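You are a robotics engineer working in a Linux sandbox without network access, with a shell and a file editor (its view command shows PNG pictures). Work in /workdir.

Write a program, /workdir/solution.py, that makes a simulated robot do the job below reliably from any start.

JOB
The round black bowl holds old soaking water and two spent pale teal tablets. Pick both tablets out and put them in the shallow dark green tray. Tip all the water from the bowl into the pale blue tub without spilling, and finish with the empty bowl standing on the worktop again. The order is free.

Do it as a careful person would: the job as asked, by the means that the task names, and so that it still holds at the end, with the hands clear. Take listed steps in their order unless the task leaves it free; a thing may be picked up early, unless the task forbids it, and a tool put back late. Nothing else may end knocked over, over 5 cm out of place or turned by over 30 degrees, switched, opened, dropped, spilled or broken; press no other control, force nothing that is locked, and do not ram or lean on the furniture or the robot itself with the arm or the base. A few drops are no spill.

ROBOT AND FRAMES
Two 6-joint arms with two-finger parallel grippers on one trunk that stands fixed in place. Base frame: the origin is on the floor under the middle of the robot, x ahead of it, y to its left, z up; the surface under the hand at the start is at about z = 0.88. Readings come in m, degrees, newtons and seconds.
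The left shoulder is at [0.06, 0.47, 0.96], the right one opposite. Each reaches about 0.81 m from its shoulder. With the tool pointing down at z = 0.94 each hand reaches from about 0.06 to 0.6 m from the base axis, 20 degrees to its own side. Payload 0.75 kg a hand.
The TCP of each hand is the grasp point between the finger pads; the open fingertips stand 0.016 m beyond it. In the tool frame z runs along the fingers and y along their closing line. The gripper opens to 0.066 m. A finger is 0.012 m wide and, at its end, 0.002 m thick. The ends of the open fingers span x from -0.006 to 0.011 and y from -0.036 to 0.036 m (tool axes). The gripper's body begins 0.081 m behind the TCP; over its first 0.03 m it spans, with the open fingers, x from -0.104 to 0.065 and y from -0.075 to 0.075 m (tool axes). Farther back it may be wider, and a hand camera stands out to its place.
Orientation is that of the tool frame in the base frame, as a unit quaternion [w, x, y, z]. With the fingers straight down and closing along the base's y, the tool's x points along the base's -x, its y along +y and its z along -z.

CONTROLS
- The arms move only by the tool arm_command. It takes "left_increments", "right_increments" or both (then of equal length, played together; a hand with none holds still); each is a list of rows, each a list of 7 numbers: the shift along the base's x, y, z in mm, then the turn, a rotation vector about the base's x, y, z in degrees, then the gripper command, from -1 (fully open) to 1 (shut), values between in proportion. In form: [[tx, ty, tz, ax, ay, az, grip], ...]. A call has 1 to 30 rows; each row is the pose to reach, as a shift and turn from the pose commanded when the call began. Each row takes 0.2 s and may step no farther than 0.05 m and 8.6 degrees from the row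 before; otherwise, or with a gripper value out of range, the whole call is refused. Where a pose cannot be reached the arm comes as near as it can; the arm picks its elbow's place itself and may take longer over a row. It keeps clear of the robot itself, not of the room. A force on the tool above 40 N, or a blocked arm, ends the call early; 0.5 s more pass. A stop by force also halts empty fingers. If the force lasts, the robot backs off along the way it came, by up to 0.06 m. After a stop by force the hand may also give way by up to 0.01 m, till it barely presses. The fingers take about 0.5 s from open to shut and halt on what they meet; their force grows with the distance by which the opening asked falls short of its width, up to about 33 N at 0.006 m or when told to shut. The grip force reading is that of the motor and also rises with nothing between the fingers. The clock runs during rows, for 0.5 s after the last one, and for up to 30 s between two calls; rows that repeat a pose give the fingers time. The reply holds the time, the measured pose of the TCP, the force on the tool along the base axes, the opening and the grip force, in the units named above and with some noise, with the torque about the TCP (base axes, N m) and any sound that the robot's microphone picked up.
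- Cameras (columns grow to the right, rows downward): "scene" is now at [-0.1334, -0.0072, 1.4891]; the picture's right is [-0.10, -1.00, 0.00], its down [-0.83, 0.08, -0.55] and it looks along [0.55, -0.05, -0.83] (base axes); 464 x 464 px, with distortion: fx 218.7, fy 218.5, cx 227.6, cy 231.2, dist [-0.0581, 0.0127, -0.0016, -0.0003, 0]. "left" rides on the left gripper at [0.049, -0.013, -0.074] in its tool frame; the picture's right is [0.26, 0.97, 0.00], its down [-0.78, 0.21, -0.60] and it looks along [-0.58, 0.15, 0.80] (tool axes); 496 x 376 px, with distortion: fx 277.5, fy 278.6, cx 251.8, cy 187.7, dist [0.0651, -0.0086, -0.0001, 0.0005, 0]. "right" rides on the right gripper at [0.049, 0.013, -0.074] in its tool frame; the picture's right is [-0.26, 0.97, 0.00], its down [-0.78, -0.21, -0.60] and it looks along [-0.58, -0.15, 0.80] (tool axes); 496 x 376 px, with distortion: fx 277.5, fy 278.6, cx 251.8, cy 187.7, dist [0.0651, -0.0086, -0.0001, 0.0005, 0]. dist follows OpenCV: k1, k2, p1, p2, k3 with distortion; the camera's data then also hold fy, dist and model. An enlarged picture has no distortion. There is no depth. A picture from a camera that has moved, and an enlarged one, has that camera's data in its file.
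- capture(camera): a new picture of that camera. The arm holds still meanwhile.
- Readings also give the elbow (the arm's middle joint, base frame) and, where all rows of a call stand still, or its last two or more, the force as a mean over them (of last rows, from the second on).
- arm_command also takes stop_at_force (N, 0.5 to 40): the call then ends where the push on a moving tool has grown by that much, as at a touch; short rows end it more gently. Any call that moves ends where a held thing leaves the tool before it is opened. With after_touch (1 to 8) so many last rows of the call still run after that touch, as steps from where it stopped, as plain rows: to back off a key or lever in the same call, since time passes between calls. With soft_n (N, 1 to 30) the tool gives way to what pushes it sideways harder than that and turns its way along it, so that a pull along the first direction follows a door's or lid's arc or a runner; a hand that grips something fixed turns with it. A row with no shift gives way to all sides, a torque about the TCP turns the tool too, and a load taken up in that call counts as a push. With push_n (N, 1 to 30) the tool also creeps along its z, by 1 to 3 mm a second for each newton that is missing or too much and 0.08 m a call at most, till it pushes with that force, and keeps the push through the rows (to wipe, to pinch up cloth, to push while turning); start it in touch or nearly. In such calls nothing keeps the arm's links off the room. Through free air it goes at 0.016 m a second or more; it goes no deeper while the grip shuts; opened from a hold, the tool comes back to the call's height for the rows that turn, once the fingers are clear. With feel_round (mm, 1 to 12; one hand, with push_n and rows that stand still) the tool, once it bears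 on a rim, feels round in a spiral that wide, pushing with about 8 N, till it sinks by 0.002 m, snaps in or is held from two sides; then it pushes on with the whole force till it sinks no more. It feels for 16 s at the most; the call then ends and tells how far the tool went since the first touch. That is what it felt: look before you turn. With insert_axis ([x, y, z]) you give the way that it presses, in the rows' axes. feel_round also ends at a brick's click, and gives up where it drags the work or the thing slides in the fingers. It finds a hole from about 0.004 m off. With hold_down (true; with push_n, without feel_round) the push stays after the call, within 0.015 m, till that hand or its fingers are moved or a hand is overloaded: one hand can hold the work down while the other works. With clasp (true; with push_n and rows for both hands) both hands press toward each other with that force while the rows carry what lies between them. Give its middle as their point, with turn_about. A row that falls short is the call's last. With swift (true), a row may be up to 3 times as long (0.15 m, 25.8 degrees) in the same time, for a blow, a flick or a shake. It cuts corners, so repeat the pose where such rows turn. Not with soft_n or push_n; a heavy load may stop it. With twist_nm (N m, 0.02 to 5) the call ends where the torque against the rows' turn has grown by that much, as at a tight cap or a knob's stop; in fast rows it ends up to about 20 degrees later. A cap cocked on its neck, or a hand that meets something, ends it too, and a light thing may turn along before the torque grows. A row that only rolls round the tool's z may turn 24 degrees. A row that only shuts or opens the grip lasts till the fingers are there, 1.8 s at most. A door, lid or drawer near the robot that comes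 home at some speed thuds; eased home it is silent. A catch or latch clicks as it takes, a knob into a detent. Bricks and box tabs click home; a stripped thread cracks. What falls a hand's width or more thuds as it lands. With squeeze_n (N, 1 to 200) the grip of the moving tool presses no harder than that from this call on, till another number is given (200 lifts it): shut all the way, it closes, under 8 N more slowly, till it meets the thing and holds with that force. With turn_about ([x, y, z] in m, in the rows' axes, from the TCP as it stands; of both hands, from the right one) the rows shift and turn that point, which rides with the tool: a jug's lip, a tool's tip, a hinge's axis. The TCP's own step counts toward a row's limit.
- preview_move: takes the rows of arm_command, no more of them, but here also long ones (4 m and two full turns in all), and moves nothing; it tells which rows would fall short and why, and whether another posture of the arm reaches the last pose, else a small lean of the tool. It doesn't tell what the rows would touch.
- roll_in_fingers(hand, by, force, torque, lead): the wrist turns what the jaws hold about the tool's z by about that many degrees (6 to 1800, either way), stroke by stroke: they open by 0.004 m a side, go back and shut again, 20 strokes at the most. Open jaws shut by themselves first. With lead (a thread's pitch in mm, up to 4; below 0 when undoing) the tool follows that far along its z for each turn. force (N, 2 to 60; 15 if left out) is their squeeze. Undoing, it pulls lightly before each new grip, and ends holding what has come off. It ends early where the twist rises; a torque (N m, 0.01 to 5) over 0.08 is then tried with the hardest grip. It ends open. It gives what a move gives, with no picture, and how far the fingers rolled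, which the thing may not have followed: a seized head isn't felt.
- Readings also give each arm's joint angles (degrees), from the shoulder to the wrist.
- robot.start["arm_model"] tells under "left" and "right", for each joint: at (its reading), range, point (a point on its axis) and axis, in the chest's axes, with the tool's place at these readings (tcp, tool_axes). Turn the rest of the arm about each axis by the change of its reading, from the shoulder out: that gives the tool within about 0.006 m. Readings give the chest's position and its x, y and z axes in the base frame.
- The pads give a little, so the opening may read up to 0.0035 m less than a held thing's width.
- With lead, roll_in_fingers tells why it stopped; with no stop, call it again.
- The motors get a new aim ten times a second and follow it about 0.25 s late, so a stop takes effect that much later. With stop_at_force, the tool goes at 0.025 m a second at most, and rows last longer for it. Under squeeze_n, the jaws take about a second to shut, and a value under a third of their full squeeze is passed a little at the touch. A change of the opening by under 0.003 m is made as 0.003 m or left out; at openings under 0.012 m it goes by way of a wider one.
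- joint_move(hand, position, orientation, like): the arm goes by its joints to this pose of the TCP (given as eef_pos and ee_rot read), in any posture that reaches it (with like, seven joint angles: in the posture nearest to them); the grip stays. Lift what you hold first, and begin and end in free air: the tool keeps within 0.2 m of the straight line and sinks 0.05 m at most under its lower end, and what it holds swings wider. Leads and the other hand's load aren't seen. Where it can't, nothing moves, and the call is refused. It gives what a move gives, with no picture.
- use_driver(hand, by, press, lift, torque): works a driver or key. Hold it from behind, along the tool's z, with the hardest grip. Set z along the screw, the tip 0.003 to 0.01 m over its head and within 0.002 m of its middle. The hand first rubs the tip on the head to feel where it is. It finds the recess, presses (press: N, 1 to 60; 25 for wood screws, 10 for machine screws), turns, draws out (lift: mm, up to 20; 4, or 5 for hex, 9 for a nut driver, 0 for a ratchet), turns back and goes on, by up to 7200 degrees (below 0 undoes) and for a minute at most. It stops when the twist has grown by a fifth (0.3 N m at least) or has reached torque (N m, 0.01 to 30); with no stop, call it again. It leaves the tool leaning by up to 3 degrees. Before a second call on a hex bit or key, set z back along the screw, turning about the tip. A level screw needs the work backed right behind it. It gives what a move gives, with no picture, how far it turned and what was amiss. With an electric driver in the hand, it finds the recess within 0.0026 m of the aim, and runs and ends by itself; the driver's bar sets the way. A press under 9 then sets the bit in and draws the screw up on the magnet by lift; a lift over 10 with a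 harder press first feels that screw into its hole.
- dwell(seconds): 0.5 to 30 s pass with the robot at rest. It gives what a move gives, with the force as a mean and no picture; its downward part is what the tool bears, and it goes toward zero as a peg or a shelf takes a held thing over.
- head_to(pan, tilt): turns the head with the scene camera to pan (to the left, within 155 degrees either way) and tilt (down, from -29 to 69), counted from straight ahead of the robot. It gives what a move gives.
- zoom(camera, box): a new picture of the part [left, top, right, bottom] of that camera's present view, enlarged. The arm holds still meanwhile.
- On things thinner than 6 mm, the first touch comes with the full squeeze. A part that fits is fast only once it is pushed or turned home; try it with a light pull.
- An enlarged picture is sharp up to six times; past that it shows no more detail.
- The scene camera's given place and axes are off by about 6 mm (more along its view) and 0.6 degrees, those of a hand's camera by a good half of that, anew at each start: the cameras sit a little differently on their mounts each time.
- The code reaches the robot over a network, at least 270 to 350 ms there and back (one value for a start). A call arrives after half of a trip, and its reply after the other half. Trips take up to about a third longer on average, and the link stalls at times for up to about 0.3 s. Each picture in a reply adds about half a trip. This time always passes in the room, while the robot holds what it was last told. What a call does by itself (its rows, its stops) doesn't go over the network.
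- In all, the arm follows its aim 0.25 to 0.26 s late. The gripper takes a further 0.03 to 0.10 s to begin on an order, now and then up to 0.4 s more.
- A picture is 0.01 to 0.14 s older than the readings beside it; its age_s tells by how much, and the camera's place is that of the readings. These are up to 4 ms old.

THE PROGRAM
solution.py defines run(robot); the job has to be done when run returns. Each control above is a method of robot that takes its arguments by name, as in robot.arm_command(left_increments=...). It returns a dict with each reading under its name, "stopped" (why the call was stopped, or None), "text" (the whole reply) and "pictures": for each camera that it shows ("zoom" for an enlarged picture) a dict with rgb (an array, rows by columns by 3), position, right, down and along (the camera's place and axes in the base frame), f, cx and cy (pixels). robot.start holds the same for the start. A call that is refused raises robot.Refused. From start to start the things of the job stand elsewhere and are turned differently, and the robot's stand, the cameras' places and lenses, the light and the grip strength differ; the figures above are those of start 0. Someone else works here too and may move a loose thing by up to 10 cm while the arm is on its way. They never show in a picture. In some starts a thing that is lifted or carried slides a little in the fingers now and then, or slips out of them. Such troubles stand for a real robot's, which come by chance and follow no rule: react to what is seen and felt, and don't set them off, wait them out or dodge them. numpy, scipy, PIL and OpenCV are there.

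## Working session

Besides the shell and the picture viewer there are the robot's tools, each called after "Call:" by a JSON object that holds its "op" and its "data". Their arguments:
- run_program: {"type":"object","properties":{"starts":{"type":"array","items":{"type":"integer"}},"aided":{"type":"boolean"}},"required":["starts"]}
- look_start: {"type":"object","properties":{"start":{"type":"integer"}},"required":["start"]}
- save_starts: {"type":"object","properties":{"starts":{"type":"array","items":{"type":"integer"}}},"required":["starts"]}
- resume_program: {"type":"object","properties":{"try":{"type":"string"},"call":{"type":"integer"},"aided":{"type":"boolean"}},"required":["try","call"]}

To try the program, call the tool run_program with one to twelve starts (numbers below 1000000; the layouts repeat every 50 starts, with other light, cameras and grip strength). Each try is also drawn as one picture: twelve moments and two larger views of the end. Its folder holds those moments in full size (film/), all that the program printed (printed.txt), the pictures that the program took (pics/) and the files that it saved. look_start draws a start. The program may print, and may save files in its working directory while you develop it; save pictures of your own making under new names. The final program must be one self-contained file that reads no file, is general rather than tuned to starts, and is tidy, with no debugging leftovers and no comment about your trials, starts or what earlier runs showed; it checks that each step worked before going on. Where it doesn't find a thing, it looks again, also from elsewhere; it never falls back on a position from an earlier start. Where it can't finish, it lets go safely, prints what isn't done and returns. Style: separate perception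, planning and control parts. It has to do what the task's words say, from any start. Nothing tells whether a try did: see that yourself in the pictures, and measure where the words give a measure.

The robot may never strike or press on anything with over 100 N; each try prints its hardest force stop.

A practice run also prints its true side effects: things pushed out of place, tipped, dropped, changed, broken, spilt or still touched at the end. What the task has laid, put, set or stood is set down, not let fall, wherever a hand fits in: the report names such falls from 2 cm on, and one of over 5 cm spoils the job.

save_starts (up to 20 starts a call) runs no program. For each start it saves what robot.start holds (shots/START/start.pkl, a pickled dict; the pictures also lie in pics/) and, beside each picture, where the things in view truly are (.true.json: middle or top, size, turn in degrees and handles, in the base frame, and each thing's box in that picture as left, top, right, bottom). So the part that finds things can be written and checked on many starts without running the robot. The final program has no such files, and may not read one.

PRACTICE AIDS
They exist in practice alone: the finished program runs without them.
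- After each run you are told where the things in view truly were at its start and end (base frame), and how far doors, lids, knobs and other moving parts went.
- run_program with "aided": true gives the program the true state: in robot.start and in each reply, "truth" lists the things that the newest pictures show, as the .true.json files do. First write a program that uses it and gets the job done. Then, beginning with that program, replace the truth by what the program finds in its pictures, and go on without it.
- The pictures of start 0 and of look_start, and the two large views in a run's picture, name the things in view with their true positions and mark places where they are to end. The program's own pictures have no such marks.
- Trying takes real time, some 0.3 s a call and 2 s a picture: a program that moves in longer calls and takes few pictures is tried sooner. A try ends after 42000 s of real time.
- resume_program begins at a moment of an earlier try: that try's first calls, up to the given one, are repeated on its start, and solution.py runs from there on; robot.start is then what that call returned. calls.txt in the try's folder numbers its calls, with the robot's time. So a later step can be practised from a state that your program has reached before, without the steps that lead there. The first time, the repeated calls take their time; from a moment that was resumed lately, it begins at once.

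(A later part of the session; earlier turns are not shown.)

```bash
cd /workdir/dev; cat p2_planning.py
```

```text
# ------------------------------------------------------------------------------------ planning

SHOULDERS = {"left": np.array([0.06, 0.47, 0.96]), "right": np.array([0.06, -0.47, 0.96])}
UPPER_ARM, FOREARM, HAND_LENGTH, STRETCH = 0.306, 0.3, 0.2, 0.588
DOWN = np.diag([-1.0, 1.0, -1.0])
TABLET_GAP, RIM_GAP = 0.032, 0.026      # how wide the fingers open for a grasp
PINCH_DEPTH = 0.036                     # how far the fingertips reach below the bowl's rim at most
RIM_LEVEL = WORKTOP + BOWL_HEIGHT
CARRY_LEVEL = WORKTOP + 0.075           # the underside of a carried bowl passes over tray and tub
SKIM_LEVEL = WORKTOP + 0.04             # a tablet is carried low, so that it has not far to fall
TAPER = np.degrees(np.arctan2(BOWL_RADIUS - BOWL_FOOT_RADIUS, BOWL_HEIGHT))
TILTS = np.arange(0.0, 115.0, 3.0)
READY = 10                              # index of a tilt at which no water runs yet
FLOWING = (TILTS > 55) & (TILTS < 90)
LIP = np.array([BOWL_RADIUS, 0, BOWL_HEIGHT])
BOWL_SKIN = np.linspace(*np.split(SHAPES["bowl"], 2), 5).reshape(-1, 3)
HAND_BODY = np.vstack([np.stack(combinations(*block), -1) for block in (
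    ((-0.03, 0.03), (-0.08, -0.04, 0, 0.04, 0.08), (-0.081, -0.115)),       # rail
    ((0.067,), (-0.026, 0, 0.026), (-0.079, -0.105)),                       # camera
    ((-0.11, -0.07), (-0.03, 0.03), (-0.1, -0.17)),                         # bracket
    ((-0.04, 0.04), (-0.04, 0.04), (-0.15, -0.2, -0.24)))])                 # wrist


def tool_axes(yaw, lean=0.0, bank=0.0):
    """Fingers that close across the heading yaw, tipped from straight down towards it by lean."""
    return turn(UP, yaw) @ turn(LEFT, -np.asarray(lean)) @ turn(AHEAD, bank) @ DOWN


def lean_of(pose):
    return np.degrees(np.arcsin(-pose.axes[2, 0]))


def both_fingers(gap, spacing):
    return np.vstack([finger_points(gap, side, np.arange(0, 0.08, spacing)) for side in (-1, 1)])


def swing(start, end):
    """Rotation vector, in degrees, of the shortest turn from one direction to another."""
    return unit(np.cross(start, end)) * np.degrees(np.arccos(np.clip(start @ end, -1, 1)))


def glide(start, end, step, step_angle):
    """Poses from start to end in even steps."""
    shift, rotation = end.position - start.position, turn_between(start.axes, end.axes)
    count = np.ceil(max(np.linalg.norm(shift) / step, np.linalg.norm(rotation) / step_angle, 1))
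    return [start.moved(share * shift, share * rotation) for share in np.arange(1, count + 1) / count]


def cheapest_path(cost, start):
    """Cells of a table of costs, whose columns wrap round, from a column of the first row to the last row's first."""
    moves = np.array([(1, 0), (1, 1), (1, -1), (0, 1), (0, -1)])
    to_go = np.full((len(cost) + 1, cost.shape[1]), np.inf)
    to_go[-2, 0] = 0
    for _ in range(sum(cost.shape)):
        options = np.array([np.roll(to_go, -move, (0, 1))[:-1] + np.hypot(*move) * cost for move in moves])
        to_go[:-1] = np.minimum(to_go[:-1], options.min(0))
    cells = [(0, start)]
    while to_go[cells[-1]] > 0:
        cells.append(tuple((cells[-1] + moves[options[:, cells[-1][0], cells[-1][1]].argmin()]) % to_go.shape))
    return tuple(np.transpose(cells))


class Reach:
    """What an arm can reach, reckoned from its build."""

    def __init__(self, hand):
        self.shoulder = SHOULDERS[hand]

    def span(self, poses):
        """The wrist's place, counted from the shoulder."""
        return poses.position - HAND_LENGTH * poses.axes[..., 2] - self.shoulder

    def elbow(self, span):
        """The elbow's place, counted from the shoulder."""
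        length = np.linalg.norm(span, axis=-1, keepdims=True)
        along = (length ** 2 + UPPER_ARM ** 2 - FOREARM ** 2) / (2 * length)
        upward = np.cross(unit(span), unit(np.cross(UP, span)))
        return unit(span) * along + upward * np.sqrt(np.maximum(UPPER_ARM ** 2 - along ** 2, 0))

    def forearm(self, poses):
        """Points along the middle of the forearm."""
        span = self.span(poses)
        return self.shoulder + np.linspace(self.elbow(span), span, 8, axis=-2)

    def joint_axes(self, poses):
        """The axes about which shoulder and elbow bend, the forearm swivels and the wrist bends."""
        span = self.span(poses)
        forearm = unit(span - self.elbow(span))
        return unit(np.cross(UP, span)), forearm, unit(np.cross(forearm, poses.axes[..., 2]))

    def margin(self, poses):
        """How far, roughly in metres, the arm stays from its limits and from a straight wrist."""
        def angle(sine, cosine):
            return np.degrees(np.arctan2(sine.sum(-1), cosine.sum(-1)))

        x, y, z = np.moveaxis(poses.axes, -1, 0)
        span, (side, forearm, hinge) = self.span(poses), self.joint_axes(poses)
        length, bend = np.linalg.norm(span, axis=-1), angle(np.cross(forearm, z) * hinge, forearm * z)
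        swivel, roll = angle(z * side, z * np.cross(side, forearm)), angle(-x * hinge, y * hinge)
        degrees = np.min([bend - 20, 120 - bend, 150 - np.abs(swivel), 166 - np.abs(roll)], 0)
        return np.min([STRETCH - length, length - 0.2, self.elbow(span)[..., 2] - 0.06, 0.002 * degrees], 0)

    def pulled_in(self, poses, stretch=STRETCH + 0.001):
        """Poses, drawn level towards the shoulder where they would stretch the arm too far."""
        span = self.span(poses)
        level = span * [1, 1, 0]
        excess = np.linalg.norm(level, axis=-1) - np.sqrt(stretch ** 2 - span[..., 2] ** 2)
        return poses.moved(-unit(level) * np.maximum(excess, 0)[..., None])

    def route(self, start, end, step, pivot=TIP, lift=None):
        """Poses by which a pivot in the tool frame goes straight from start to end, raised by lift(poses).

        The hand turns about the vertical when, and whichever way round, its joints allow.
        """
        def values(pose):
            yaw = bearing(turn(swing(pose.axes[:, 2], -UP), 1) @ -pose.axes[:, 0])
            return yaw, np.r_[pose.apply(pivot), turn_between(DOWN, turn(UP, -yaw) @ pose.axes)]

        (first_yaw, first), (last_yaw, last) = values(start), values(end)
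        count = max(np.linalg.norm((last - first)[:3]) / step, np.linalg.norm((last - first)[3:]) / 3)
        blend = np.linspace(first, last, int(count) + 2)[:, None]
        axes = turn(UP, last_yaw + np.arange(0, 360, 4)) @ turn(blend[..., 3:], 1) @ DOWN
        poses = Pose(blend[..., :3] - axes @ pivot, axes)
        height = lift(poses) if lift else np.zeros(axes.shape[:2])
        poses = self.pulled_in(poses.moved(height[..., None] * UP))
        cost = 1 + 30 * height + np.exp(np.minimum(-self.margin(poses) / 0.0025, 12))
        return poses[cheapest_path(cost, round((first_yaw - last_yaw) / 4) % 90)]


class Calibration:
    """The error of an arm's readings: offsets of its six joints and of the map, fitted to its camera's looks."""

    LIKELY_OFFSETS = np.array([2, 2, 2, 5, 3, 4, 0.01, 0.01, 0.003])
    NOISE = np.array([0.002, 0.002, 0.002, 0.4, 0.4, 0.4])

    def __init__(self, hand):
        self.reach, self.looks = Reach(hand), []
        self.offsets, self.unexplained = np.zeros(9), np.zeros(6)

    def effects(self, reading):
        """How each offset shifts and turns the tool."""
        span, (side, forearm, hinge) = self.reach.span(reading), self.reach.joint_axes(reading)
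        axes = np.array([UP, side, side, forearm, hinge, reading.axes[:, 2]])
        joints = self.reach.shoulder + np.array([0 * span, 0 * span, self.reach.elbow(span), span, span, span])
        return np.c_[np.c_[np.radians(np.cross(axes, reading.position - joints)), axes].T, np.eye(6, 3)]

    def learn(self, reading, camera, mount):
        self.looks.append((reading, camera))
        pairs = [(read, seen @ mount.inverse()) for read, seen in self.looks]
        errors = [np.r_[true.position - read.position, turn_between(read.axes, true.axes)] for read, true in pairs]
        design = np.vstack([self.effects(read) / self.NOISE[:, None] for read, _ in pairs])
        self.offsets = np.linalg.solve(design.T @ design + np.diag(self.LIKELY_OFFSETS ** -2),
                                       design.T @ (errors / self.NOISE).ravel())
        self.unexplained = errors[-1] - self.effects(reading) @ self.offsets

    def error(self, reading):
        return (self.effects(reading) @ self.offsets + self.unexplained).reshape(2, 3)

    def true(self, reading):
        return reading.moved(*self.error(reading))

    def as_read(self, pose):
        reading = pose
        for _ in range(3):
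            reading = pose.moved(*-self.error(reading))
        return reading


class Scene:
    """Where the things stand, and the room that they leave for a hand."""

    def __init__(self, vessels, worktop):
        self.vessels, self.worktop, self.tablets, self.accounted = vessels, worktop, [], []
        self.account_for(vessels.values())

    def account_for(self, things):
        """Leaves some things that stand on the map out of the clutter."""
        self.accounted += things
        self.free = self.worktop.free(self.accounted)
        self.clutter = self.worktop.clutter_heights(self.free)

    def holder(self, point):
        """The name of the vessel that a point lies in or over, if any."""
        return next((name for name, vessel in self.vessels.items() if vessel.outside_by(point) < -0.005), None)

    def tablets_in(self, name):
        return [tablet for tablet in self.tablets if self.holder(tablet.foot) == name]

    def note_tablets(self, name, found):
        """Takes over the tablets found in a vessel; those known there that were not seen keep their places."""
        unseen = self.tablets_in(name)
        for tablet in found[:len(unseen)]:
            unseen.remove(min(unseen, key=lambda known: known.distance(tablet.foot)))
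        self.tablets = [tablet for tablet in self.tablets if self.holder(tablet.foot) != name] + found + unseen
        if name is None:
            self.account_for(found)

    def update(self, vessel):
        """Notes a vessel's new place, to which its tablets go along; tells how far it has moved."""
        shift = vessel.foot - self.vessels[vessel.name].foot
        for tablet in self.tablets_in(vessel.name):
            tablet.foot = tablet.foot + shift
        self.vessels[vessel.name] = vessel
        return np.linalg.norm(shift)

    def clearance(self, points, within=None, ignoring=()):
        """The least gap between each set of points and the things, from inside the vessel named within."""
        height, clutter = points[..., 2] - WORKTOP, COARSE.lookup(self.clutter, points)
        gaps = np.where(clutter > 0, height - clutter, 1.0)
        for name, vessel in self.vessels.items():
            if name not in ignoring:
                over, beside = height - vessel.height, vessel.outside_by(points)
                if name == within:
                    beside = -beside - 2 * WALL + np.minimum(over, 0) * np.tan(np.radians(TAPER))
                gaps = np.minimum(gaps, np.maximum(beside, over))
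        return gaps.min(-1)

    def lift_over(self, points, gap=0.012):
        """How far each set of points has to rise to pass over the things."""
        clutter = COARSE.lookup(self.clutter, points)
        heights = [vessel.height + gap - 2 * np.maximum(vessel.outside_by(points) - gap, 0)
                   for vessel in self.vessels.values()]
        return np.maximum((WORKTOP + np.max([clutter, *heights], 0) - points[..., 2]).max(-1), 0)

    def body_clearance(self, poses, ignoring=()):
        points = poses.apply(HAND_BODY)
        return np.minimum(self.clearance(points, ignoring=ignoring), points[..., 2].min(-1) - WORKTOP)

    def tablet_clearance(self, points, but=None):
        gaps = [np.maximum(tablet.outside_by(points), points[..., 2] - tablet.foot[2] - TABLET_HEIGHT).min(-1)
                for tablet in self.tablets if tablet is not but]
        return np.min([np.ones(points.shape[:-2])] + gaps, 0)

    def hidden_share(self, name, points):
        """How much of a vessel's rim each set of points, taken as balls, hides from the scene camera."""
        rim = self.worktop.covered(self.vessels[name].points[-24::2])
        gaps = np.linalg.norm(self.worktop.covered(points)[..., None, :] - rim, axis=-1)
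        return (gaps.min(-2) < 0.04).mean(-1)

    def free_spots(self, radius, ignoring=()):
        """Spots of the worktop that are bare for a radius around."""
        spots = COARSE.at(WORKTOP)[ndimage.distance_transform_edt(self.free) * COARSE.step > radius + 0.012]
        gaps = [vessel.outside_by(spots) for name, vessel in self.vessels.items() if name not in ignoring]
        return spots[np.min(gaps + [tablet.outside_by(spots) - 0.03 for tablet in self.tablets_in(None)], 0) > radius]


@dataclass
class Choice:
    """The best of some candidate poses, if there is any."""
    pose: Pose = None
    score: float = -np.inf

    @classmethod
    def among(cls, poses, scores, allowed):
        if not np.any(allowed):
            return cls()
        index = np.argmax(np.where(allowed, scores, -np.inf))
        return cls(poses[index], scores[index])


def tips_at(poses, level):
    """The poses straight along the fingers at which their tips are at a level."""
    return poses.backed(((level - (poses.position + poses.axes @ TIP)[..., 2]) / -poses.axes[..., 2, 2])[..., None])


def plan_look(reach, mount, target, distance, near=None):
    """A pose from which the hand camera looks down at a target, optionally with axes near given ones."""
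    yaw, lean = combinations(np.arange(-160, 161, 10), np.arange(-20, 56, 5))
    axes = tool_axes(bearing(target - reach.shoulder) + yaw, lean)
    sight = unit(TIP + [0, 0, 0.045] - mount.position)
    poses = Pose(target - axes @ (mount.position + distance * sight), axes)
    lowest = poses.apply(both_fingers(FULL_GAP, 0.07))[..., 2].min(-1)
    poses = poses.moved(np.maximum(RIM_LEVEL + 0.035 - lowest, 0)[..., None] * UP)
    cost = np.abs(lean + 10) + 0.1 * np.abs(yaw)
    if near is not None:
        cost = Rotation.from_matrix(axes @ near.T).magnitude() + np.radians(1.2 * np.maximum(lean, 0))
    return Choice.among(poses, -cost, reach.margin(poses) > 0.005)


def plan_pick(scene, reach, tablet, near=None):
    """A grasp of a tablet whose fingers fit past the walls around it, optionally with axes near given ones."""
    if near is None:
        axes = tool_axes(*combinations(np.arange(0, 360, 10), np.arange(-28, 41, 4), np.arange(-8, 9, 4)))
    else:
        axes = turn(np.stack(combinations(*[np.arange(-6, 7, 2)] * 2, np.arange(-12, 13, 4)), -1), 1) @ near
    grasps = tip_pose(tablet.foot + 0.002 * (UP + axes[..., 2]), axes)
    margin = np.minimum(reach.margin(grasps), reach.margin(tips_at(grasps, RIM_LEVEL + 0.012)))
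    grasps, margin = grasps[margin > 0], margin[margin > 0]
    points = grasps.apply(both_fingers(TABLET_GAP, 0.005))
    room = np.min([scene.clearance(points, scene.holder(tablet.foot)), scene.tablet_clearance(points, but=tablet),
                   scene.body_clearance(grasps) - 0.01], 0)
    bank, slant, facing_robot = np.abs(grasps.axes[:, 2, 1]), 1 + grasps.axes[:, 2, 2], grasps.axes[:, 0, 0]
    scores = (np.minimum(room, 0.008) + 0.08 * np.minimum(margin, 0.03)
              - 0.02 * bank - 0.01 * slant - 0.001 * np.maximum(facing_robot, 0))
    return Choice.among(grasps, scores, room > (-0.001 if near is None else -0.003))


def holding_points(spacing):
    """Points of a held tablet and of the fingers on it."""
    return np.r_[both_fingers(TABLET_GAP + 0.004, spacing), ring(TABLET_RADIUS, TIP[2], 8)]


def plan_place(scene, reach, spots, grasp):
    """Where, among spots in order of preference, and how the tablet taken with a grasp is let go."""
    index, yaw, lean = combinations(np.arange(len(spots)), np.arange(0, 360, 15), np.arange(-15, 51, 5))
    tipping, turning = np.abs(lean - lean_of(grasp)), np.abs(wrap(yaw - bearing(-grasp.axes[:, 0])))
    poses = tip_pose(spots[index] + np.outer(0.003 + 0.008 * np.sin(np.radians(tipping)), UP), tool_axes(yaw, lean))
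    margin = np.minimum(reach.margin(poses), reach.margin(poses.moved(0.05 * UP)))
    cost = 0.000002 * tipping ** 2 + 0.00002 * turning + 0.002 * index / len(spots)
    poses, cost, margin = (values[margin > 0] for values in (poses, cost, margin))
    points = poses.apply(holding_points(0.01))
    room = np.min([scene.clearance(points, scene.holder(spots[0])), scene.tablet_clearance(points) + 0.006,
                   scene.body_clearance(poses)], 0)
    return Choice.among(poses, np.minimum(room, 0.018) + 0.2 * np.minimum(margin, 0.025) - cost, room > -0.03)


def tablet_route(scene, reach, start, end):
    """Poses by which a held tablet skims over the things to above a pose."""
    points = np.r_[holding_points(0.015), HAND_BODY]
    start, end = [pose.moved((SKIM_LEVEL - pose.apply(TIP)[2]) * UP) for pose in (start, end)]
    return reach.route(start, end, 0.008, lift=lambda poses: scene.lift_over(poses.apply(points)))


def tray_spots(scene):
    """Spots on the tray's floor that are clear of the tablets there, from the middle outward."""
    offsets = np.stack(combinations(*[np.arange(-0.028, 0.029, 0.007)] * 2, [FLOOR]), -1)
    spots = scene.vessels["tray"].pose.apply(offsets[np.argsort(np.linalg.norm(offsets, axis=1))])
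    gaps = np.min([np.ones(len(spots))] + [tablet.distance(spots) for tablet in scene.tablets_in("tray")], 0)
    return spots[gaps >= min(0.034, gaps.max())]


def shared_spots(scene):
    """Free spots of the worktop that both arms reach, the easiest first."""
    spots = scene.free_spots(0.04)[::7]
    farthest = np.max([np.linalg.norm(spots - shoulder, axis=1) for shoulder in SHOULDERS.values()], 0)
    return spots[np.argsort(farthest)[:15]]


def pinch(side, lean):
    """The tool's pose, in the bowl's frame, for a pinch of the rim at bearing 0.

    side is 1 or -1 for the two ways round; lean tips the fingers along the rim, which then fit less deep.
    """
    axes = turn(LEFT, TAPER) @ tool_axes(-90.0 * side, lean)
    half_depth = 0.5 * np.interp(abs(lean), [10, 30], [PINCH_DEPTH, 0.75 * PINCH_DEPTH])
    middle = np.array([BOWL_RADIUS - 1.5 * WALL - half_depth * np.tan(np.radians(TAPER)), 0, BOWL_HEIGHT - half_depth])
    return tip_pose(middle + axes[:, 2] * half_depth / -axes[2, 2], axes)


def plan_standing(scene, reach, hold, spots, cost=0.0, towards=0.0, turns=np.arange(-180, 180, 10)):
    """The pose of the bowl, standing on one of some spots, in which a hand with a hold has most room.

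    Its bearing differs from towards by one of some turns, and rather by a small one.
    """
    index, angle = combinations(np.arange(len(spots)), turns)
    bowls = Pose(spots[index], turn(UP, towards + angle))
    tools = bowls @ hold
    margin = np.minimum(reach.margin(tools), reach.margin(tools.moved((PINCH_DEPTH + 0.012) * UP)))
    room = np.minimum(scene.body_clearance(tools, ["bowl"]),
                      scene.clearance(tools.apply(both_fingers(RIM_GAP, 0.02)), ignoring=["bowl"]) + 0.01)
    cost = np.broadcast_to(cost, len(spots))[index] + 0.00005 * np.abs(angle)
    scores = np.minimum(room, 0.025) + np.minimum(margin, 0.025) - cost
    return Choice.among(bowls, scores, (room > 0.014) & (margin > 0))


def bowl_route(reach, hold, start, end):
    """Tool poses by which the bowl goes upright, at carrying height, from above one pose to above another."""
    start, end = [bowl.moved((CARRY_LEVEL - bowl.position[2]) * UP) @ hold for bowl in (start, end)]
    return reach.route(start, end, 0.012, pivot=hold.inverse().position)


def carrying_margin(reach, hold, start, end):
    return reach.margin(bowl_route(reach, hold, start, end)).min()


@functools.cache
def tipping_paths():
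    """For each way to pour, the bowl's poses in the tub's frame as it tips with its lip as low as fits."""
    tub, towards = Thing("tub", np.zeros(3)), np.arange(0, 360, 15)[:, None, None]
    axes = turn(UP, towards) @ turn(LEFT, TILTS)
    spouts = np.arange(0, 0.041, 0.004)[:, None, None] * heading(towards)
    positions = spouts - axes @ LIP
    points = Pose(positions, axes).apply(BOWL_SKIN)
    dip = np.clip(2 * (-tub.outside_by(points) - 0.012), 0, tub.height - FLOOR) * (TILTS > TILTS[READY])[:, None]
    heights = (tub.height + 0.012 + 0.012 * (TILTS <= TILTS[READY])[:, None] - dip - points[..., 2]).max(-1)
    heights = np.maximum(heights, tub.height - 0.01)
    cost = heights[..., FLOWING].mean(-1) + (tub.outside_by(spouts[:, :, 0]) > -0.042)
    best = np.arange(len(cost)), cost.argmin(1)
    return Pose(positions[best] + heights[best][..., None] * UP, axes[:, 0])


def tipped_tools(reach, hold, bowls, tilts):
    """Tool poses for a tipped bowl. While it is nearly upright it keeps near the shoulder, which eases the wrist."""
    return reach.pulled_in(bowls @ hold, np.interp(tilts, TILTS[[0, READY - 1, READY]], [0.52, 0.575, 1.0]))


def plan_pour(scene, reach, hold, towards=None):
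    """The bowl's poses as it tips over the tub, with its lip low and the tub in the scene camera's sight.

    If the bowl has a bearing already, given as towards, pours that start near it are preferred.
    """
    paths = scene.vessels["tub"].pose @ tipping_paths()
    index, lip = combinations(np.arange(len(paths.position)), np.arange(75, 286, 15))
    bowls = Pose(paths.position[index], paths.axes[index] @ turn(UP, -lip[:, None]))
    bowls = tipped_tools(reach, hold, bowls, TILTS) @ hold.inverse()
    within_reach = reach.margin(bowls @ hold).min(-1) > 0
    bowls, lips = bowls[within_reach], paths.apply(LIP[None])[index[within_reach], :, 0]
    hand = (bowls @ hold).apply(np.r_[HAND_BODY, both_fingers(0, 0.035)])
    room = np.min([scene.clearance(hand, ignoring=["bowl"]), hand[..., 2].min(-1) - WORKTOP - 0.005,
                   scene.clearance(bowls.apply(SHAPES["bowl"][::4]), ignoring=["bowl", "tub"]) + 0.015], 0)
    extra = np.maximum(0.024 - room, 0)
    bowls = bowls.moved(extra[..., None] * UP)
    margin = reach.margin(bowls @ hold).min(-1)
    fall = (lips[..., 2] + extra)[:, FLOWING].mean(-1) - WORKTOP - FLOOR
    ready = bowls[:, READY]
    in_front = [ready.apply(0.6 * SHAPES["bowl"][::8]), (ready @ hold).apply(HAND_BODY), reach.forearm(ready @ hold)]
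    hidden = scene.hidden_share("tub", np.hstack(in_front))
    turning = 0 if towards is None else np.abs(wrap(bearing(bowls.axes[:, 0, :, 0]) - towards))
    scores = np.minimum(margin, 0.03) - 3 * fall - 0.3 * extra.max(-1) - 0.06 * hidden ** 2 - 0.00003 * turning
    return Choice.among(bowls, scores, (margin > 0) & (fall < 0.05))


def righting_route(reach, hold, bowl):
    """Tool poses by which a tipped bowl comes upright about the lowest point of its rim, at carrying height."""
    rim = ring(BOWL_RADIUS, BOWL_HEIGHT)
    lip, back, shares = rim[bowl.apply(rim)[:, 2].argmin()], swing(bowl.axes[:, 2], UP), np.linspace(0.1, 1, 10)
    axes = turn(back, shares) @ bowl.axes
    bowls = Pose(bowl.apply(lip) - axes @ lip, axes)
    bowls = bowls.moved(np.maximum(CARRY_LEVEL - bowls.apply(SHAPES["bowl"])[..., 2].min(-1), 0)[:, None] * UP)
    return tipped_tools(reach, hold, bowls, np.linalg.norm(back) * (1 - shares))
```

```bash
cd /workdir/dev; wc -l p3_control.py; sed -n 1,380p p3_control.py
```

```text
673 p3_control.py


# ------------------------------------------------------------------------------------- control

HEAD_POSES = ((0, 47), (12, 42), (-12, 52))
PINCHES = [(side, lean) for side in (1, -1) for lean in range(-30, 31, 10)]
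TABLET_SQUEEZE, FULL_SQUEEZE, FIRM_GRIP = 12, 200, 12
EMPTY_GAP = 0.0003
RIM_STEPS = (0.013, 0.0097, 0.0064, 0.0031, 0.0)    # the fingers shut on the rim by steps: a jerk makes water splash
SETTLING_TIME = 15      # seconds in which stirred water comes to rest
SETTLING_HEIGHT = 0.035     # it does so best with the bowl held clear of the worktop
SURE = 0.85             # the support with which a fit is trusted on its own
NUDGE = 0.008           # a vessel that seems to have moved less than this stands where it stood
SLIDE = 0.014           # a bowl that has slid farther in the fingers is set down and gripped anew
MOST_SETBACKS = 10


class Arm:
    """One arm, driven in true poses: the error of its readings is learnt from the looks of its camera."""

    def __init__(self, robot, hand):
        self.robot, self.hand = robot, hand
        self.reach, self.calibration = Reach(hand), Calibration(hand)
        self.take(robot.start)
        self.grip, self.parked = -1.0, False
        self.nominal = self.reading.inverse() @ View(robot.start["pictures"][hand]).pose
        self.mount, self.mount_support = self.nominal, 0.0

    def take(self, reply):
        self.reading, self.gap = read_pose(reply, self.hand), reply[self.hand + "_finger_gap"]
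        self.upward_force, self.grip_force = reply[self.hand + "_force"][2], reply[self.hand + "_finger_force"]

    @property
    def pose(self):
        return self.calibration.true(self.reading)

    @property
    def tip(self):
        return self.pose.apply(TIP)

    @property
    def parts(self):
        forearm = self.reach.forearm(self.pose)[[0, -1], None] + np.stack(combinations(*[(-0.03, 0.03)] * 3), -1)
        return [self.pose.apply(HAND_BODY), self.pose.apply(both_fingers(self.gap, 0.07)), forearm.reshape(-1, 3)]

    def send(self, poses, **options):
        """Plays one row for each pose, counted from where the hand is."""
        start = self.reading
        rows = [[*(goal.position - start.position) * 1000, *turn_between(start.axes, goal.axes), self.grip]
                for goal in map(self.calibration.as_read, poses)]
        reply = self.robot.arm_command(**{self.hand + "_increments": rows}, **options)
        self.take(reply)
        self.parked = False
        if reply["stopped"]:
            raise Trouble(f"the {self.hand} arm was stopped: {reply['stopped']}")

    def follow(self, waypoints, step=0.025, step_angle=5.0, batch=20):
        """Moves through waypoints in rows of at most step and step_angle, and aims anew after each batch of rows."""
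        poses = [self.reach.pulled_in(pose) for start, end in zip([self.pose, *waypoints], waypoints)
                 for pose in glide(start, end, step, step_angle)]
        for first in range(0, len(poses), batch):
            rows = glide(self.pose, poses[first], 1.3 * step, 1.3 * step_angle) + poses[first + 1:first + batch]
            if len(rows) >= 30:
                raise Trouble(f"the {self.hand} arm does not follow its path")
            self.send(rows + rows[-1:])

    def go(self, goal, tolerance=0.006, **pace):
        """Moves to a goal, and corrects for the give of the joints."""
        goal = self.reach.pulled_in(goal)
        for _ in range(4):
            self.follow([goal], **pace)
            if np.linalg.norm(goal.position - self.pose.position) < tolerance:
                break

    def rise(self, level, way=UP):
        """Draws back along a way until the fingertips are at a level."""
        if self.tip[2] < level - 0.006:
            self.go(self.pose.moved(way / way[2] * (level - self.tip[2])), step=0.012)

    def travel(self, goal):
        """Goes to a goal with the fingertips above all vessels."""
        level = RIM_LEVEL + 0.035
        self.rise(level)
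        goal = goal.moved(max(level - goal.apply(TIP)[2], 0) * UP)
        self.follow(self.reach.route(self.pose, goal, 0.025), step=0.03, step_angle=5.5)

    def lower(self, goal, way=UP, beyond=0.0):
        """Steps down the line through a goal till it is beyond it or bears on something; tells the height left."""
        friction = None
        height = self.pose.position[2] - goal.position[2]
        for _ in range(int(height / 0.005 + beyond / 0.002) + 14):
            if height < 0.001 - beyond:
                break
            step = float(np.clip(0.4 * height, 0.003, 0.008))
            self.follow([goal.moved(way / way[2] * (height - step))])
            before, height = height, self.pose.position[2] - goal.position[2]
            if before - height > 0.35 * step:
                friction = max(friction or 5.0, self.upward_force)
            elif self.upward_force > (friction + 2.5 if friction else 15.0):
                break
        return height

    def set_gap(self, gap, **options):
        self.grip = 1 - 2 * gap / FULL_GAP
        self.send([self.pose] * 4, **options)

    def grasp_tablet(self, grasp):
        """Lowers the fingers along their length and shuts them; tells whether they hold a tablet.

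        If not, they are left partly open, so that they neither wedge in the bowl nor pinch its rim.
        """
        with contextlib.suppress(Trouble):
            if self.lower(grasp, -grasp.axes[:, 2], beyond=0.002) < 0.008:
                self.set_gap(0.0, squeeze_n=TABLET_SQUEEZE)
                if abs(self.gap - 2 * TABLET_RADIUS) < 0.005:
                    return True
        self.set_gap(2 * TABLET_RADIUS + 0.001)
        return False

    def shut_by_steps(self):
        """Shuts the fingers on the bowl's rim; tells whether they hold it firmly."""
        for gap in RIM_STEPS:
            with contextlib.suppress(Trouble):      # a rim that settles between the fingers may end the call
                self.set_gap(gap, squeeze_n=FULL_SQUEEZE)
        return self.grip_force > FIRM_GRIP and self.gap > EMPTY_GAP

    def open_by_steps(self):
        for gap in (*RIM_STEPS[2::-1], RIM_GAP):
            self.set_gap(gap)

    def wait(self, seconds):
        self.take(self.robot.dwell(seconds=seconds))

    def look(self, worktop):
        """A view from the hand camera. Where it shows enough of the worktop, it corrects the hand's pose."""
        view = View(self.robot.capture(camera=self.hand)["pictures"][self.hand])
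        self.reading = view.pose @ self.nominal.inverse()
        view = view.seen_from(self.pose @ self.mount)
        located = worktop.locate(view)
        if located is not None:
            view = located
            if self.gap > FULL_GAP - 0.001:
                mount, support = calibrate_mount(view, self.nominal, self.gap)
                if support > max(self.mount_support + 0.02, 0.4):
                    self.mount, self.mount_support = mount, support
            self.calibration.learn(self.reading, view.pose, self.mount)
            self.reach.shoulder = SHOULDERS[self.hand] + self.calibration.offsets[6:]
        in_the_way = [finger_points(self.gap, side, (0, 0.06)) for side in (-1, 1)]
        if self.grip == 1:
            in_the_way.append(SHAPES["tablet"] * [1.4, 1.4, 1] + TIP - TABLET_HEIGHT * UP)
        return view.balance(worktop.bare).blinded([self.pose.apply(body) for body in in_the_way])

    def park(self):
        if not self.parked:
            self.rise(RIM_LEVEL + 0.035)
            self.grip = -1.0
            self.travel(Pose(np.array([0.3, SHOULDERS[self.hand][1], 1.16]), DOWN))
            self.parked = True


class Head:
    """The scene camera."""

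    def __init__(self, robot):
        self.robot, self.offset, self.bare, self.wide = robot, np.zeros(3), MIDDLE, None

    def corrected(self, picture):
        view = View(picture)
        return view.seen_from(view.pose.moved(view.pose.axes @ self.offset)).balance(self.bare)

    def overview(self, pan, tilt):
        self.robot.head_to(pan=pan, tilt=tilt)
        self.wide = self.corrected(self.robot.capture(camera="scene")["pictures"]["scene"])
        return self.wide

    def close_up(self, point, spread):
        """An enlarged picture around a point; spread is half its width over its distance."""
        half = spread * self.wide.lens[0, 0]
        middle = np.clip(self.wide.project(point), half, np.array(self.wide.rgb.shape[1::-1]) - half)
        box = [int(value) for value in (*middle - half, *middle + half)]
        return self.corrected(self.robot.zoom(camera="scene", box=box)["pictures"]["zoom"])

    def work_area(self):
        return self.close_up(np.array([0.45, 0.02, WORKTOP]), 0.45)


class Job:
    """The steps of the job. After a setback it puts down what it holds, looks afresh and goes on."""

    def __init__(self, robot):
        self.robot, self.head = robot, Head(robot)
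        self.arms = [Arm(robot, hand) for hand in HANDS]
        self.worktop = self.scene = None
        self.tiles, self.releases = [], []  # close-ups of the worktop; where things left a hand out of turn
        self.carrier = self.hold = None     # the arm that carries something; its pose on the bowl if it is that
        self.tablets_placed = self.poured = self.bowl_stands = False
        self.setbacks = self.vain_searches = self.regrips = 0

    @property
    def left_to_do(self):
        steps = {"putting both tablets in the tray": self.tablets_placed, "emptying the bowl into the tub": self.poured,
                 "standing the empty bowl on the worktop": self.bowl_stands}
        return [step for step, done in steps.items() if not done]

    def do(self):
        unreadable_picture = (ValueError, IndexError, cv2.error)
        mishaps = (Trouble, self.robot.Refused, *unreadable_picture)
        while self.left_to_do and self.setbacks < MOST_SETBACKS:
            try:
                self.let_go()
                self.survey()
                self.move_tablets()
                if not self.poured:
                    self.empty_bowl()
                self.check_result()
            except mishaps as trouble:
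                print("Setback:", trouble)
                self.setbacks += 1
        try:
            self.let_go()
        except mishaps as trouble:
            print("Could not clear the hands:", trouble)
        print("Not done: " + "; ".join(self.left_to_do) if self.left_to_do else "Done.")

    # Looking

    def survey(self):
        """Finds the vessels and maps the worktop, with the hands parked."""
        vessels = dict.fromkeys(VESSELS)
        for pan, tilt in np.roll(HEAD_POSES, -(self.setbacks // 3), 0).tolist():
            wide = self.head.overview(pan, tilt)
            bowl = find_vessel(wide, "bowl")
            if bowl is not None:
                self.head.offset = self.head.offset + range_error(self.head.close_up(bowl.foot + 0.03 * UP, 0.15), bowl)
                view = self.head.work_area()
                vessels = {name: find_vessel(view, name) or find_vessel(wide, name) for name in VESSELS}
                if all(vessels.values()):
                    break
        else:
            raise Trouble("could not find the " + " or the ".join(name for name in VESSELS if not vessels[name]))
        self.tiles = [self.head.close_up(np.array([0.45, y, WORKTOP]), 0.27) for y in (0, 0.3, -0.3)]
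        self.worktop = WorktopMap(self.tiles)
        self.head.bare = self.worktop.bare
        self.scene = Scene(vessels, self.worktop)

    def use(self, arm):
        """Readies an arm: the other one is parked, and its camera has seen its fingers over bare worktop."""
        for other in self.arms:
            if other is not arm:
                other.park()
        spots = self.scene.free_spots(0.04)
        for x, share in ((0.38, 0.55), (0.42, 0.3), (0.36, 0.75)):
            if not arm.mount_support:
                wanted = [x, share * arm.reach.shoulder[1]]
                self.aim(arm, spots[np.linalg.norm(spots[:, :2] - wanted, axis=1).argmin()])
                arm.look(self.worktop)
        if not arm.mount_support:
            raise Trouble(f"the {arm.hand} camera does not make out the worktop")
        return arm

    @property
    def distance(self):
        """From how far a hand camera looks; it varies after setbacks."""
        return (0.2, 0.24, 0.18)[self.setbacks % 3]

    def aim(self, arm, target, near=None):
        """Points the camera of an open hand at a target."""
        pose = plan_look(arm.reach, arm.mount, target, self.distance, near).pose
        if pose is None:
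            raise Trouble(f"the {arm.hand} camera cannot be brought near enough")
        arm.rise(RIM_LEVEL + 0.035)
        arm.grip = -1.0
        arm.travel(pose)

    def observe(self, arm, name):
        """Looks with a hand at a vessel, if one is named, and at the tablets; tells how far the vessel has moved."""
        view, known = arm.look(self.worktop), self.scene.vessels.get(name)
        if known is not None:
            vessel = find_vessel(view, name, known)
            if vessel is not None and (vessel.support > SURE or known.distance(vessel.foot) < NUDGE):
                self.scene.update(vessel)
            elif not self.anything_moved() and has_left(view, known):
                raise Trouble(f"the {name} is not where it was")
        self.scene.note_tablets(name, self.tablets_seen(view, name))
        return 0.0 if known is None else known.distance(self.scene.vessels[name].foot)

    def tablets_seen(self, view, name, least_support=0.6):
        """The tablets that a view shows in a vessel or, with no name, on the worktop, where they need more support."""
        if name is None:
            view = view.blinded([vessel.points for vessel in self.scene.vessels.values()])
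            found = find_tablets(view, ndimage.binary_dilation(self.scene.free, iterations=5) & NEAR, WORKTOP)
            found = [tablet for tablet in found if tablet.support > least_support]
        else:
            found = find_tablets(view, self.scene.vessels[name].outside_by(COARSE.at(WORKTOP)) < -0.01, WORKTOP + FLOOR)
        return [tablet for tablet in found if self.scene.holder(tablet.foot) == name]

    def inspect(self, place):
        """Looks from above into the vessel at a place, or at the worktop there, with the hand that can do it best."""
        name = self.scene.holder(place)

        def target():
            return np.r_[place[:2], WORKTOP + 0.015] if name is None else self.scene.vessels[name].middle

        def fitness(arm):
            return (plan_look(arm.reach, arm.mount, target(), self.distance).score
                    - 20 * np.linalg.norm(target() - arm.reach.shoulder) - 10 * arm.parked)

        arm = max(self.arms, key=fitness)
        for _ in range(3 if np.isfinite(fitness(arm)) else 0):
            self.aim(self.use(arm), target())
            if self.observe(arm, name) < 0.03:
                break

    def anything_moved(self):
        """Follows the vessels with the scene camera, past the arms and what they carry."""
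        parts = [part for arm in self.arms for part in arm.parts]
        if self.hold is not None:
            parts.append(self.carried_bowl.apply(SHAPES["bowl"]))
        view, moved = self.head.work_area().blinded(parts), False
        for name, known in list(self.scene.vessels.items()):
            if name == "bowl" and self.hold is not None:
                continue
            vessel = find_vessel(view, name, known)
            if vessel is not None and vessel.support > SURE:
                moved |= self.scene.update(vessel) > NUDGE
            elif has_left(view, known) and (vessel is None or known.distance(vessel.foot) > NUDGE):
                raise Trouble(f"the {name} is not where it was")
        return moved

    # The tablets

    def likely_places(self):
        """Where tablets may lie, the likeliest first; last come spots that vessels hide from the scene camera."""
        vessels = self.scene.vessels
        yield from self.releases[-1:]
        yield vessels["bowl"].foot
        for tile in self.tiles:
            yield from (tablet.foot for tablet in self.tablets_seen(tile, None, 0.5))
        yield from (vessels[name].foot for name in BOX_SIZES)
        for vessel in list(vessels.values()):
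            yield vessel.foot + 0.09 * unit((vessel.foot - self.worktop.eye) * [1, 1, 0])

    def find_all_tablets(self):
        self.scene.tablets = self.tablets_seen(self.head.close_up(self.scene.vessels["tray"].foot, 0.15), "tray")
        for place in self.likely_places():
            if len(self.scene.tablets) >= 2:
                break
            self.inspect(place)

    def tray_servers(self):
        """The arms that reach into the tray with ease or, if none does, the one that reaches it best."""
        scores = [plan_place(self.scene, arm.reach, tray_spots(self.scene), Pose(UP, DOWN)).score for arm in self.arms]
        if not np.isfinite(max(scores)):
            raise Trouble("the tray is out of reach")
        return [arm for arm, score in zip(self.arms, scores) if score >= min(max(scores), 0.005)]

    def choose_pick(self, tablets):
        """The arm, tablet and grasp for the next pick, if there is any; an arm that serves the tray goes first."""
        servers, options = self.tray_servers(), []
        for arm, tablet in itertools.product(self.arms, tablets):
            pick = plan_pick(self.scene, arm.reach, tablet)
            if pick.pose is not None:
                options.append((pick.score + 0.002 * (not arm.parked) + (arm in servers), arm, tablet, pick.pose))
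        return max(options, key=lambda option: option[0], default=[None])[1:]

    def move_tablets(self):
        """Takes to the tray all tablets that can be found and reached."""
        self.find_all_tablets()
        if len(self.scene.tablets) < 2 and self.vain_searches < 3:
            self.vain_searches += 1
            raise Trouble("a tablet is nowhere to be seen")
        for _ in range(10):
            waiting = [tablet for tablet in self.scene.tablets if self.scene.holder(tablet.foot) != "tray"]
            choice = waiting and self.choose_pick(waiting)
            if choice:
                arm, tablet, grasp = choice
                if self.pick_tablet(self.use(arm), tablet, grasp):
                    self.place_tablet(arm)
            elif any(self.scene.vessels["bowl"].outside_by(tablet.foot) < 0.03 for tablet in waiting):
                self.bring_bowl_nearer("tray")
```

```bash
cd /workdir/dev; sed -n '381,$p' p3_control.py
```

```text
                self.inspect(self.scene.vessels["bowl"].foot)
            else:
                self.tablets_placed = len(self.scene.tablets_in("tray")) >= 2
                return
        raise Trouble("the tablets did not get into the tray")

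    def sight_tablet(self, arm, tablet, slack):
        """The tablet as a hand sees it now, or None if it is no longer within slack of its place."""
        place = tablet.foot.copy()
        self.observe(arm, self.scene.holder(place))
        return next((tablet for tablet in self.scene.tablets if tablet.distance(place) < slack), None)

    def pick_tablet(self, arm, tablet, grasp):
        """Takes a tablet; False if it has moved so far that the grasp must be planned again."""
        self.aim(arm, tablet.foot + 0.025 * UP, grasp.axes)
        tablet = self.sight_tablet(arm, tablet, 0.012)
        grasp = tablet and plan_pick(self.scene, arm.reach, tablet, grasp.axes).pose
        if grasp is None:
            return False
        arm.set_gap(TABLET_GAP)
        arm.follow([tips_at(grasp, RIM_LEVEL + 0.015)], step=0.012)
        aimed = tablet.foot.copy()
        tablet = self.sight_tablet(arm, tablet, 0.006)
        if tablet is None:
            return False
        held = arm.grasp_tablet(grasp.moved(tablet.foot - aimed))
        if held:
            self.carrier = arm
            self.scene.tablets.remove(tablet)
        way_out = UP if self.scene.holder(tablet.foot) else -grasp.axes[:, 2]   # slanting, it would brush the rim
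        arm.rise(RIM_LEVEL + 0.01, way_out)
        if not held:
            raise Trouble("the fingers missed the tablet")
        return True

    def carry_tablet(self, spots, grasp):
        """Takes the held tablet low over the best of some spots; gives the pose in which to let it go."""
        arm = self.carrier
        place = plan_place(self.scene, arm.reach, spots, grasp).pose
        if place is None:
            raise Trouble("there is no place within reach for the tablet")
        route = tablet_route(self.scene, arm.reach, arm.pose, place)
        approach = np.argmax(np.linalg.norm((route.position - route.position[-1])[:, :2], axis=1) < 0.11)
        arm.follow(route[:approach], step=0.012, batch=2)
        arm.follow(route[approach:], step=0.012, batch=1)       # aimed anew at each step, it holds its height best
        return place

    def hand_over(self, arm, grasp):
        """Lays the held tablet on the worktop, where the other arm can take it."""
        for _ in range(3):
            place = self.carry_tablet(shared_spots(self.scene), grasp)
            arm.look(self.worktop)
            if not self.anything_moved():
                break
        self.set_tablet_down(arm, place)
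        self.releases.append(arm.tip)
        self.scene.tablets.append(Thing("tablet", np.r_[arm.tip[:2], WORKTOP]))

    def place_tablet(self, arm):
        """Sets the held tablet down in the tray or, if that is too far for this arm, hands it over."""
        grasp = arm.pose
        for _ in range(4):
            if arm not in self.tray_servers():
                self.hand_over(arm, grasp)
                return
            place = self.carry_tablet(tray_spots(self.scene), grasp)
            moved = self.observe(arm, "tray")
            if moved < NUDGE and self.scene.tablet_clearance(place.apply(holding_points(0.01))) > 0:
                break
        else:
            raise Trouble("the tray does not stay in one place")
        before = len(self.scene.tablets_in("tray"))
        self.set_tablet_down(arm, place)
        self.aim(arm, self.scene.vessels["tray"].foot, place.axes)
        self.observe(arm, "tray")
        if len(self.scene.tablets_in("tray")) <= before:
            raise Trouble("the tablet does not show in the tray")

    def set_tablet_down(self, arm, place):
        if arm.gap < 0.004:
            raise Trouble("the tablet has left the fingers")
        if arm.lower(place) > 0.015:
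            raise Trouble("something is in the way of the tablet")
        arm.set_gap(TABLET_GAP + 0.003)
        self.carrier = None

    # The bowl

    def plan_hold(self, purpose):
        """The arm, hold and bowl pose that suit taking the bowl to the pose that purpose(reach, hold) chooses."""
        spot, options = self.scene.vessels["bowl"].foot[None], []
        for arm, (side, lean) in itertools.product(self.arms, PINCHES):
            hold = pinch(side, lean)
            goal = purpose(arm.reach, hold)
            if goal.pose is None:
                continue
            taking = plan_standing(self.scene, arm.reach, hold, spot, towards=bearing(goal.pose.axes[:, 0]))
            margin = -np.inf if taking.pose is None else carrying_margin(arm.reach, hold, taking.pose, goal.pose)
            if margin > -0.004:
                score = taking.score + goal.score + min(margin, 0.01) - 0.0003 * abs(lean)
                options.append((score, arm, hold, taking.pose))
        return max(options, key=lambda option: option[0], default=[None])[1:]

    def take_bowl(self, purpose):
        """Picks the bowl up; gives the pose in which it stood, or None if no hold suits the purpose."""
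        for _ in range(4):
            plan = self.plan_hold(purpose)
            if not plan:
                return None
            arm, hold, bowl = plan
            self.aim(self.use(arm), bowl.position + 0.03 * UP, (bowl @ hold).axes)
            moved = self.observe(arm, "bowl")
            bowl = plan_standing(self.scene, arm.reach, hold, self.scene.vessels["bowl"].foot[None],
                                 towards=bearing(bowl.axes[:, 0]), turns=np.arange(-20, 21, 5)).pose
            if moved < 0.03 and bowl is not None:
                arm.set_gap(RIM_GAP)
                arm.travel(bowl @ hold)
                arm.follow([(bowl @ hold).moved((PINCH_DEPTH + 0.02) * UP)], step=0.012)
                arm.look(self.worktop)
                if not self.anything_moved():
                    break
        else:
            raise Trouble("the bowl does not stay in one place")
        self.pinch_rim(arm, hold, bowl)
        arm.go(arm.pose.moved(SETTLING_HEIGHT * UP), step=0.008)
        arm.wait(SETTLING_TIME)
        return bowl

    def pinch_rim(self, arm, hold, bowl):
        """Lowers the fingers over the rim and shuts them; where they get no firm hold, they try a little higher."""
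        if arm.lower(bowl @ hold) > 0.006:
            raise Trouble("the fingers did not get over the bowl's rim")
        for _ in range(3):
            if arm.shut_by_steps():
                self.carrier, self.hold = arm, hold
                return
            arm.open_by_steps()
            hold = hold.moved(0.003 * UP)
            arm.go(bowl @ hold, tolerance=0.003)
        raise Trouble("the fingers did not get a firm hold of the bowl")

    @property
    def carried_bowl(self):
        return self.carrier.pose @ self.hold.inverse()

    def check_hold(self):
        if self.carrier.gap < EMPTY_GAP:
            raise Trouble("the bowl is not in the fingers")

    def check_seat(self):
        """Looks whether the upright bowl has slid down in the fingers: it then seems nearer to the scene camera."""
        self.check_hold()
        expected = Thing("bowl", self.carried_bowl.position)
        seen = find_vessel(self.head.work_area().blinded(self.carrier.parts), "bowl", expected)
        slide = 0.0 if seen is None else expected.distance(self.worktop.eye) - seen.distance(self.worktop.eye)
        if slide > SLIDE and self.regrips < 3:
            self.hold = self.hold.moved(min(slide, PINCH_DEPTH) * UP)
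            self.regrips += 1
            raise Trouble("the bowl has slid in the fingers")

    def right_bowl(self):
        """Brings the carried bowl upright if it is tipped; gives its bearing."""
        if self.carried_bowl.axes[2, 2] < 0.985:
            self.carrier.follow(righting_route(self.carrier.reach, self.hold, self.carried_bowl), step=0.015, batch=6)
        return bearing(self.carried_bowl.axes[:, 0])

    def carry_bowl(self, bowl, check):
        """Lifts the upright bowl to carrying height and takes it over a pose, with a check after each of the two."""
        route = bowl_route(self.carrier.reach, self.hold, self.carried_bowl, bowl)
        self.carrier.go(route[0], step=0.012)
        check()
        self.carrier.follow(route, step=0.018, batch=4)
        check()

    def free_stand(self, reach, hold, wanted, slack=0.0, towards=0.0):
        """A free place for the bowl within slack of a wanted point, or else as near to it as can be."""
        spots = self.scene.free_spots(BOWL_RADIUS + 0.014, ["bowl"])[::5]
        cost = (np.maximum(np.linalg.norm((spots - wanted)[:, :2], axis=1) - slack, 0)
                + 0.1 * self.scene.vessels["bowl"].distance(spots))
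        nearest = np.argsort(cost)[:300]
        return plan_standing(self.scene, reach, hold, spots[nearest], cost[nearest], towards, np.arange(-180, 180, 30))

    def stand_bowl(self, bowl=None, wanted=None, slack=0.0):
        """Sets the carried bowl down in a given pose or, without one or if it is taken, on a free place."""
        arm = self.carrier
        wanted = self.scene.vessels["bowl"].foot if wanted is None else wanted
        for early in (0.022, PINCH_DEPTH, PINCH_DEPTH):     # an early touch in two places means that the bowl has slid
            towards = self.right_bowl()
            bowl = bowl or self.free_stand(arm.reach, self.hold, wanted, slack, towards).pose
            if bowl is None:
                break
            self.carry_bowl(bowl, self.check_hold)
            with contextlib.suppress(Trouble):      # a vessel that is out of sight must not keep the bowl in the air
                self.anything_moved()
            if all(self.scene.vessels[name].outside_by(bowl.position) > BOWL_RADIUS + 0.004 for name in BOX_SIZES):
                arm.follow([(bowl @ self.hold).moved(0.045 * UP)], step=0.01)
                if -0.045 < arm.lower(bowl @ self.hold, beyond=0.05) < early:
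                    arm.open_by_steps()
                    self.carrier = self.hold = None
                    self.scene.update(Thing("bowl", bowl.position))
                    arm.rise(RIM_LEVEL + 0.035)
                    return
                self.scene.free &= Thing("bowl", bowl.position).outside_by(COARSE.xy) > 0
            bowl = None
        raise Trouble("there is no free place for the bowl")

    def bring_bowl_nearer(self, name):
        """Moves the bowl well within reach of the arm that serves a vessel best."""
        wanted = min(SHOULDERS.values(), key=self.scene.vessels[name].distance)
        slack = 0.45 if name == "tray" else 0.6
        if self.take_bowl(lambda reach, hold: self.free_stand(reach, hold, wanted, slack)) is None:
            raise Trouble("the bowl is out of reach")
        arm = self.carrier
        self.stand_bowl(wanted=wanted, slack=slack)
        arm.park()
        self.anything_moved()

    def empty_bowl(self):
        def start_of_pour(reach, hold):
            pour = plan_pour(self.scene, reach, hold)
            return Choice(pour.pose and pour.pose[0], pour.score)

        for _ in range(3):
            stand = self.take_bowl(start_of_pour)
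            if stand is not None:
                break
            self.bring_bowl_nearer("tub")
        else:
            raise Trouble("no hand can take the bowl to the tub")
        self.pour(self.carrier)
        self.stand_bowl(stand)

    def pour(self, arm):
        """Tips the bowl a little, checks the tub once more, and then tips it past level in a smooth sweep."""
        for _ in range(4):
            bowls = plan_pour(self.scene, arm.reach, self.hold, self.right_bowl()).pose
            if bowls is None or carrying_margin(arm.reach, self.hold, self.carried_bowl, bowls[0]) < -0.01:
                raise Trouble("the tub is out of reach")
            tools = bowls @ self.hold
            self.carry_bowl(bowls[0], self.check_seat)
            arm.follow(tools[:READY + 1], step=0.01, step_angle=3.1, batch=3)
            arm.look(self.worktop)
            arm.go(tools[READY], step=0.01)
            if not self.anything_moved():
                arm.go(tools[READY + 1], tolerance=0.004, step=0.005)
                if not self.anything_moved():
                    break
        else:
            raise Trouble("the tub does not stay in one place")
        arm.follow(tools[READY + 2:READY + 6], step_angle=3.5, batch=1)
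        self.check_hold()
        arm.follow(tools[READY + 6:], step_angle=4.5, batch=13)
        arm.wait(3)
        self.poured = True

    # The end

    def check_result(self):
        """Looks at everything afresh, with the hands parked."""
        for arm in self.arms:
            arm.park()
        self.anything_moved()
        view = self.head.close_up(self.scene.vessels["bowl"].foot + 0.03 * UP, 0.15)
        bowl = find_vessel(view, "bowl", self.scene.vessels["bowl"])
        if bowl is None:
            raise Trouble("the bowl does not stand where it was set down")
        self.find_all_tablets()
        self.tablets_placed = len(self.scene.tablets_in("tray")) >= 2
        self.poured = self.bowl_stands = not holds_water(view, bowl)
        if self.left_to_do:
            raise Trouble("the last look does not bear out " + self.left_to_do[0])

    def let_go(self):
        """Sets down whatever is carried, and parks both hands."""
        arm = self.carrier
        if arm and self.hold is not None and arm.gap >= EMPTY_GAP:
            self.stand_bowl()
        elif arm and self.hold is None and arm.gap > 0.004:
            spots = self.scene.free_spots(0.05)[::20]
            cost = (np.linalg.norm(spots[:, :2] - [0.36, 0.55 * arm.reach.shoulder[1]], axis=1)
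                    + (self.scene.vessels["tray"].distance(spots) < 0.2))
            self.set_tablet_down(arm, self.carry_tablet(spots[np.argsort(cost)[:60]], arm.pose))
        elif arm:
            arm.set_gap(RIM_GAP)
        if arm:
            self.releases.append(arm.tip)
        self.carrier = self.hold = None
        for arm in self.arms:
            arm.park()


def run(robot):
    Job(robot).do()
```

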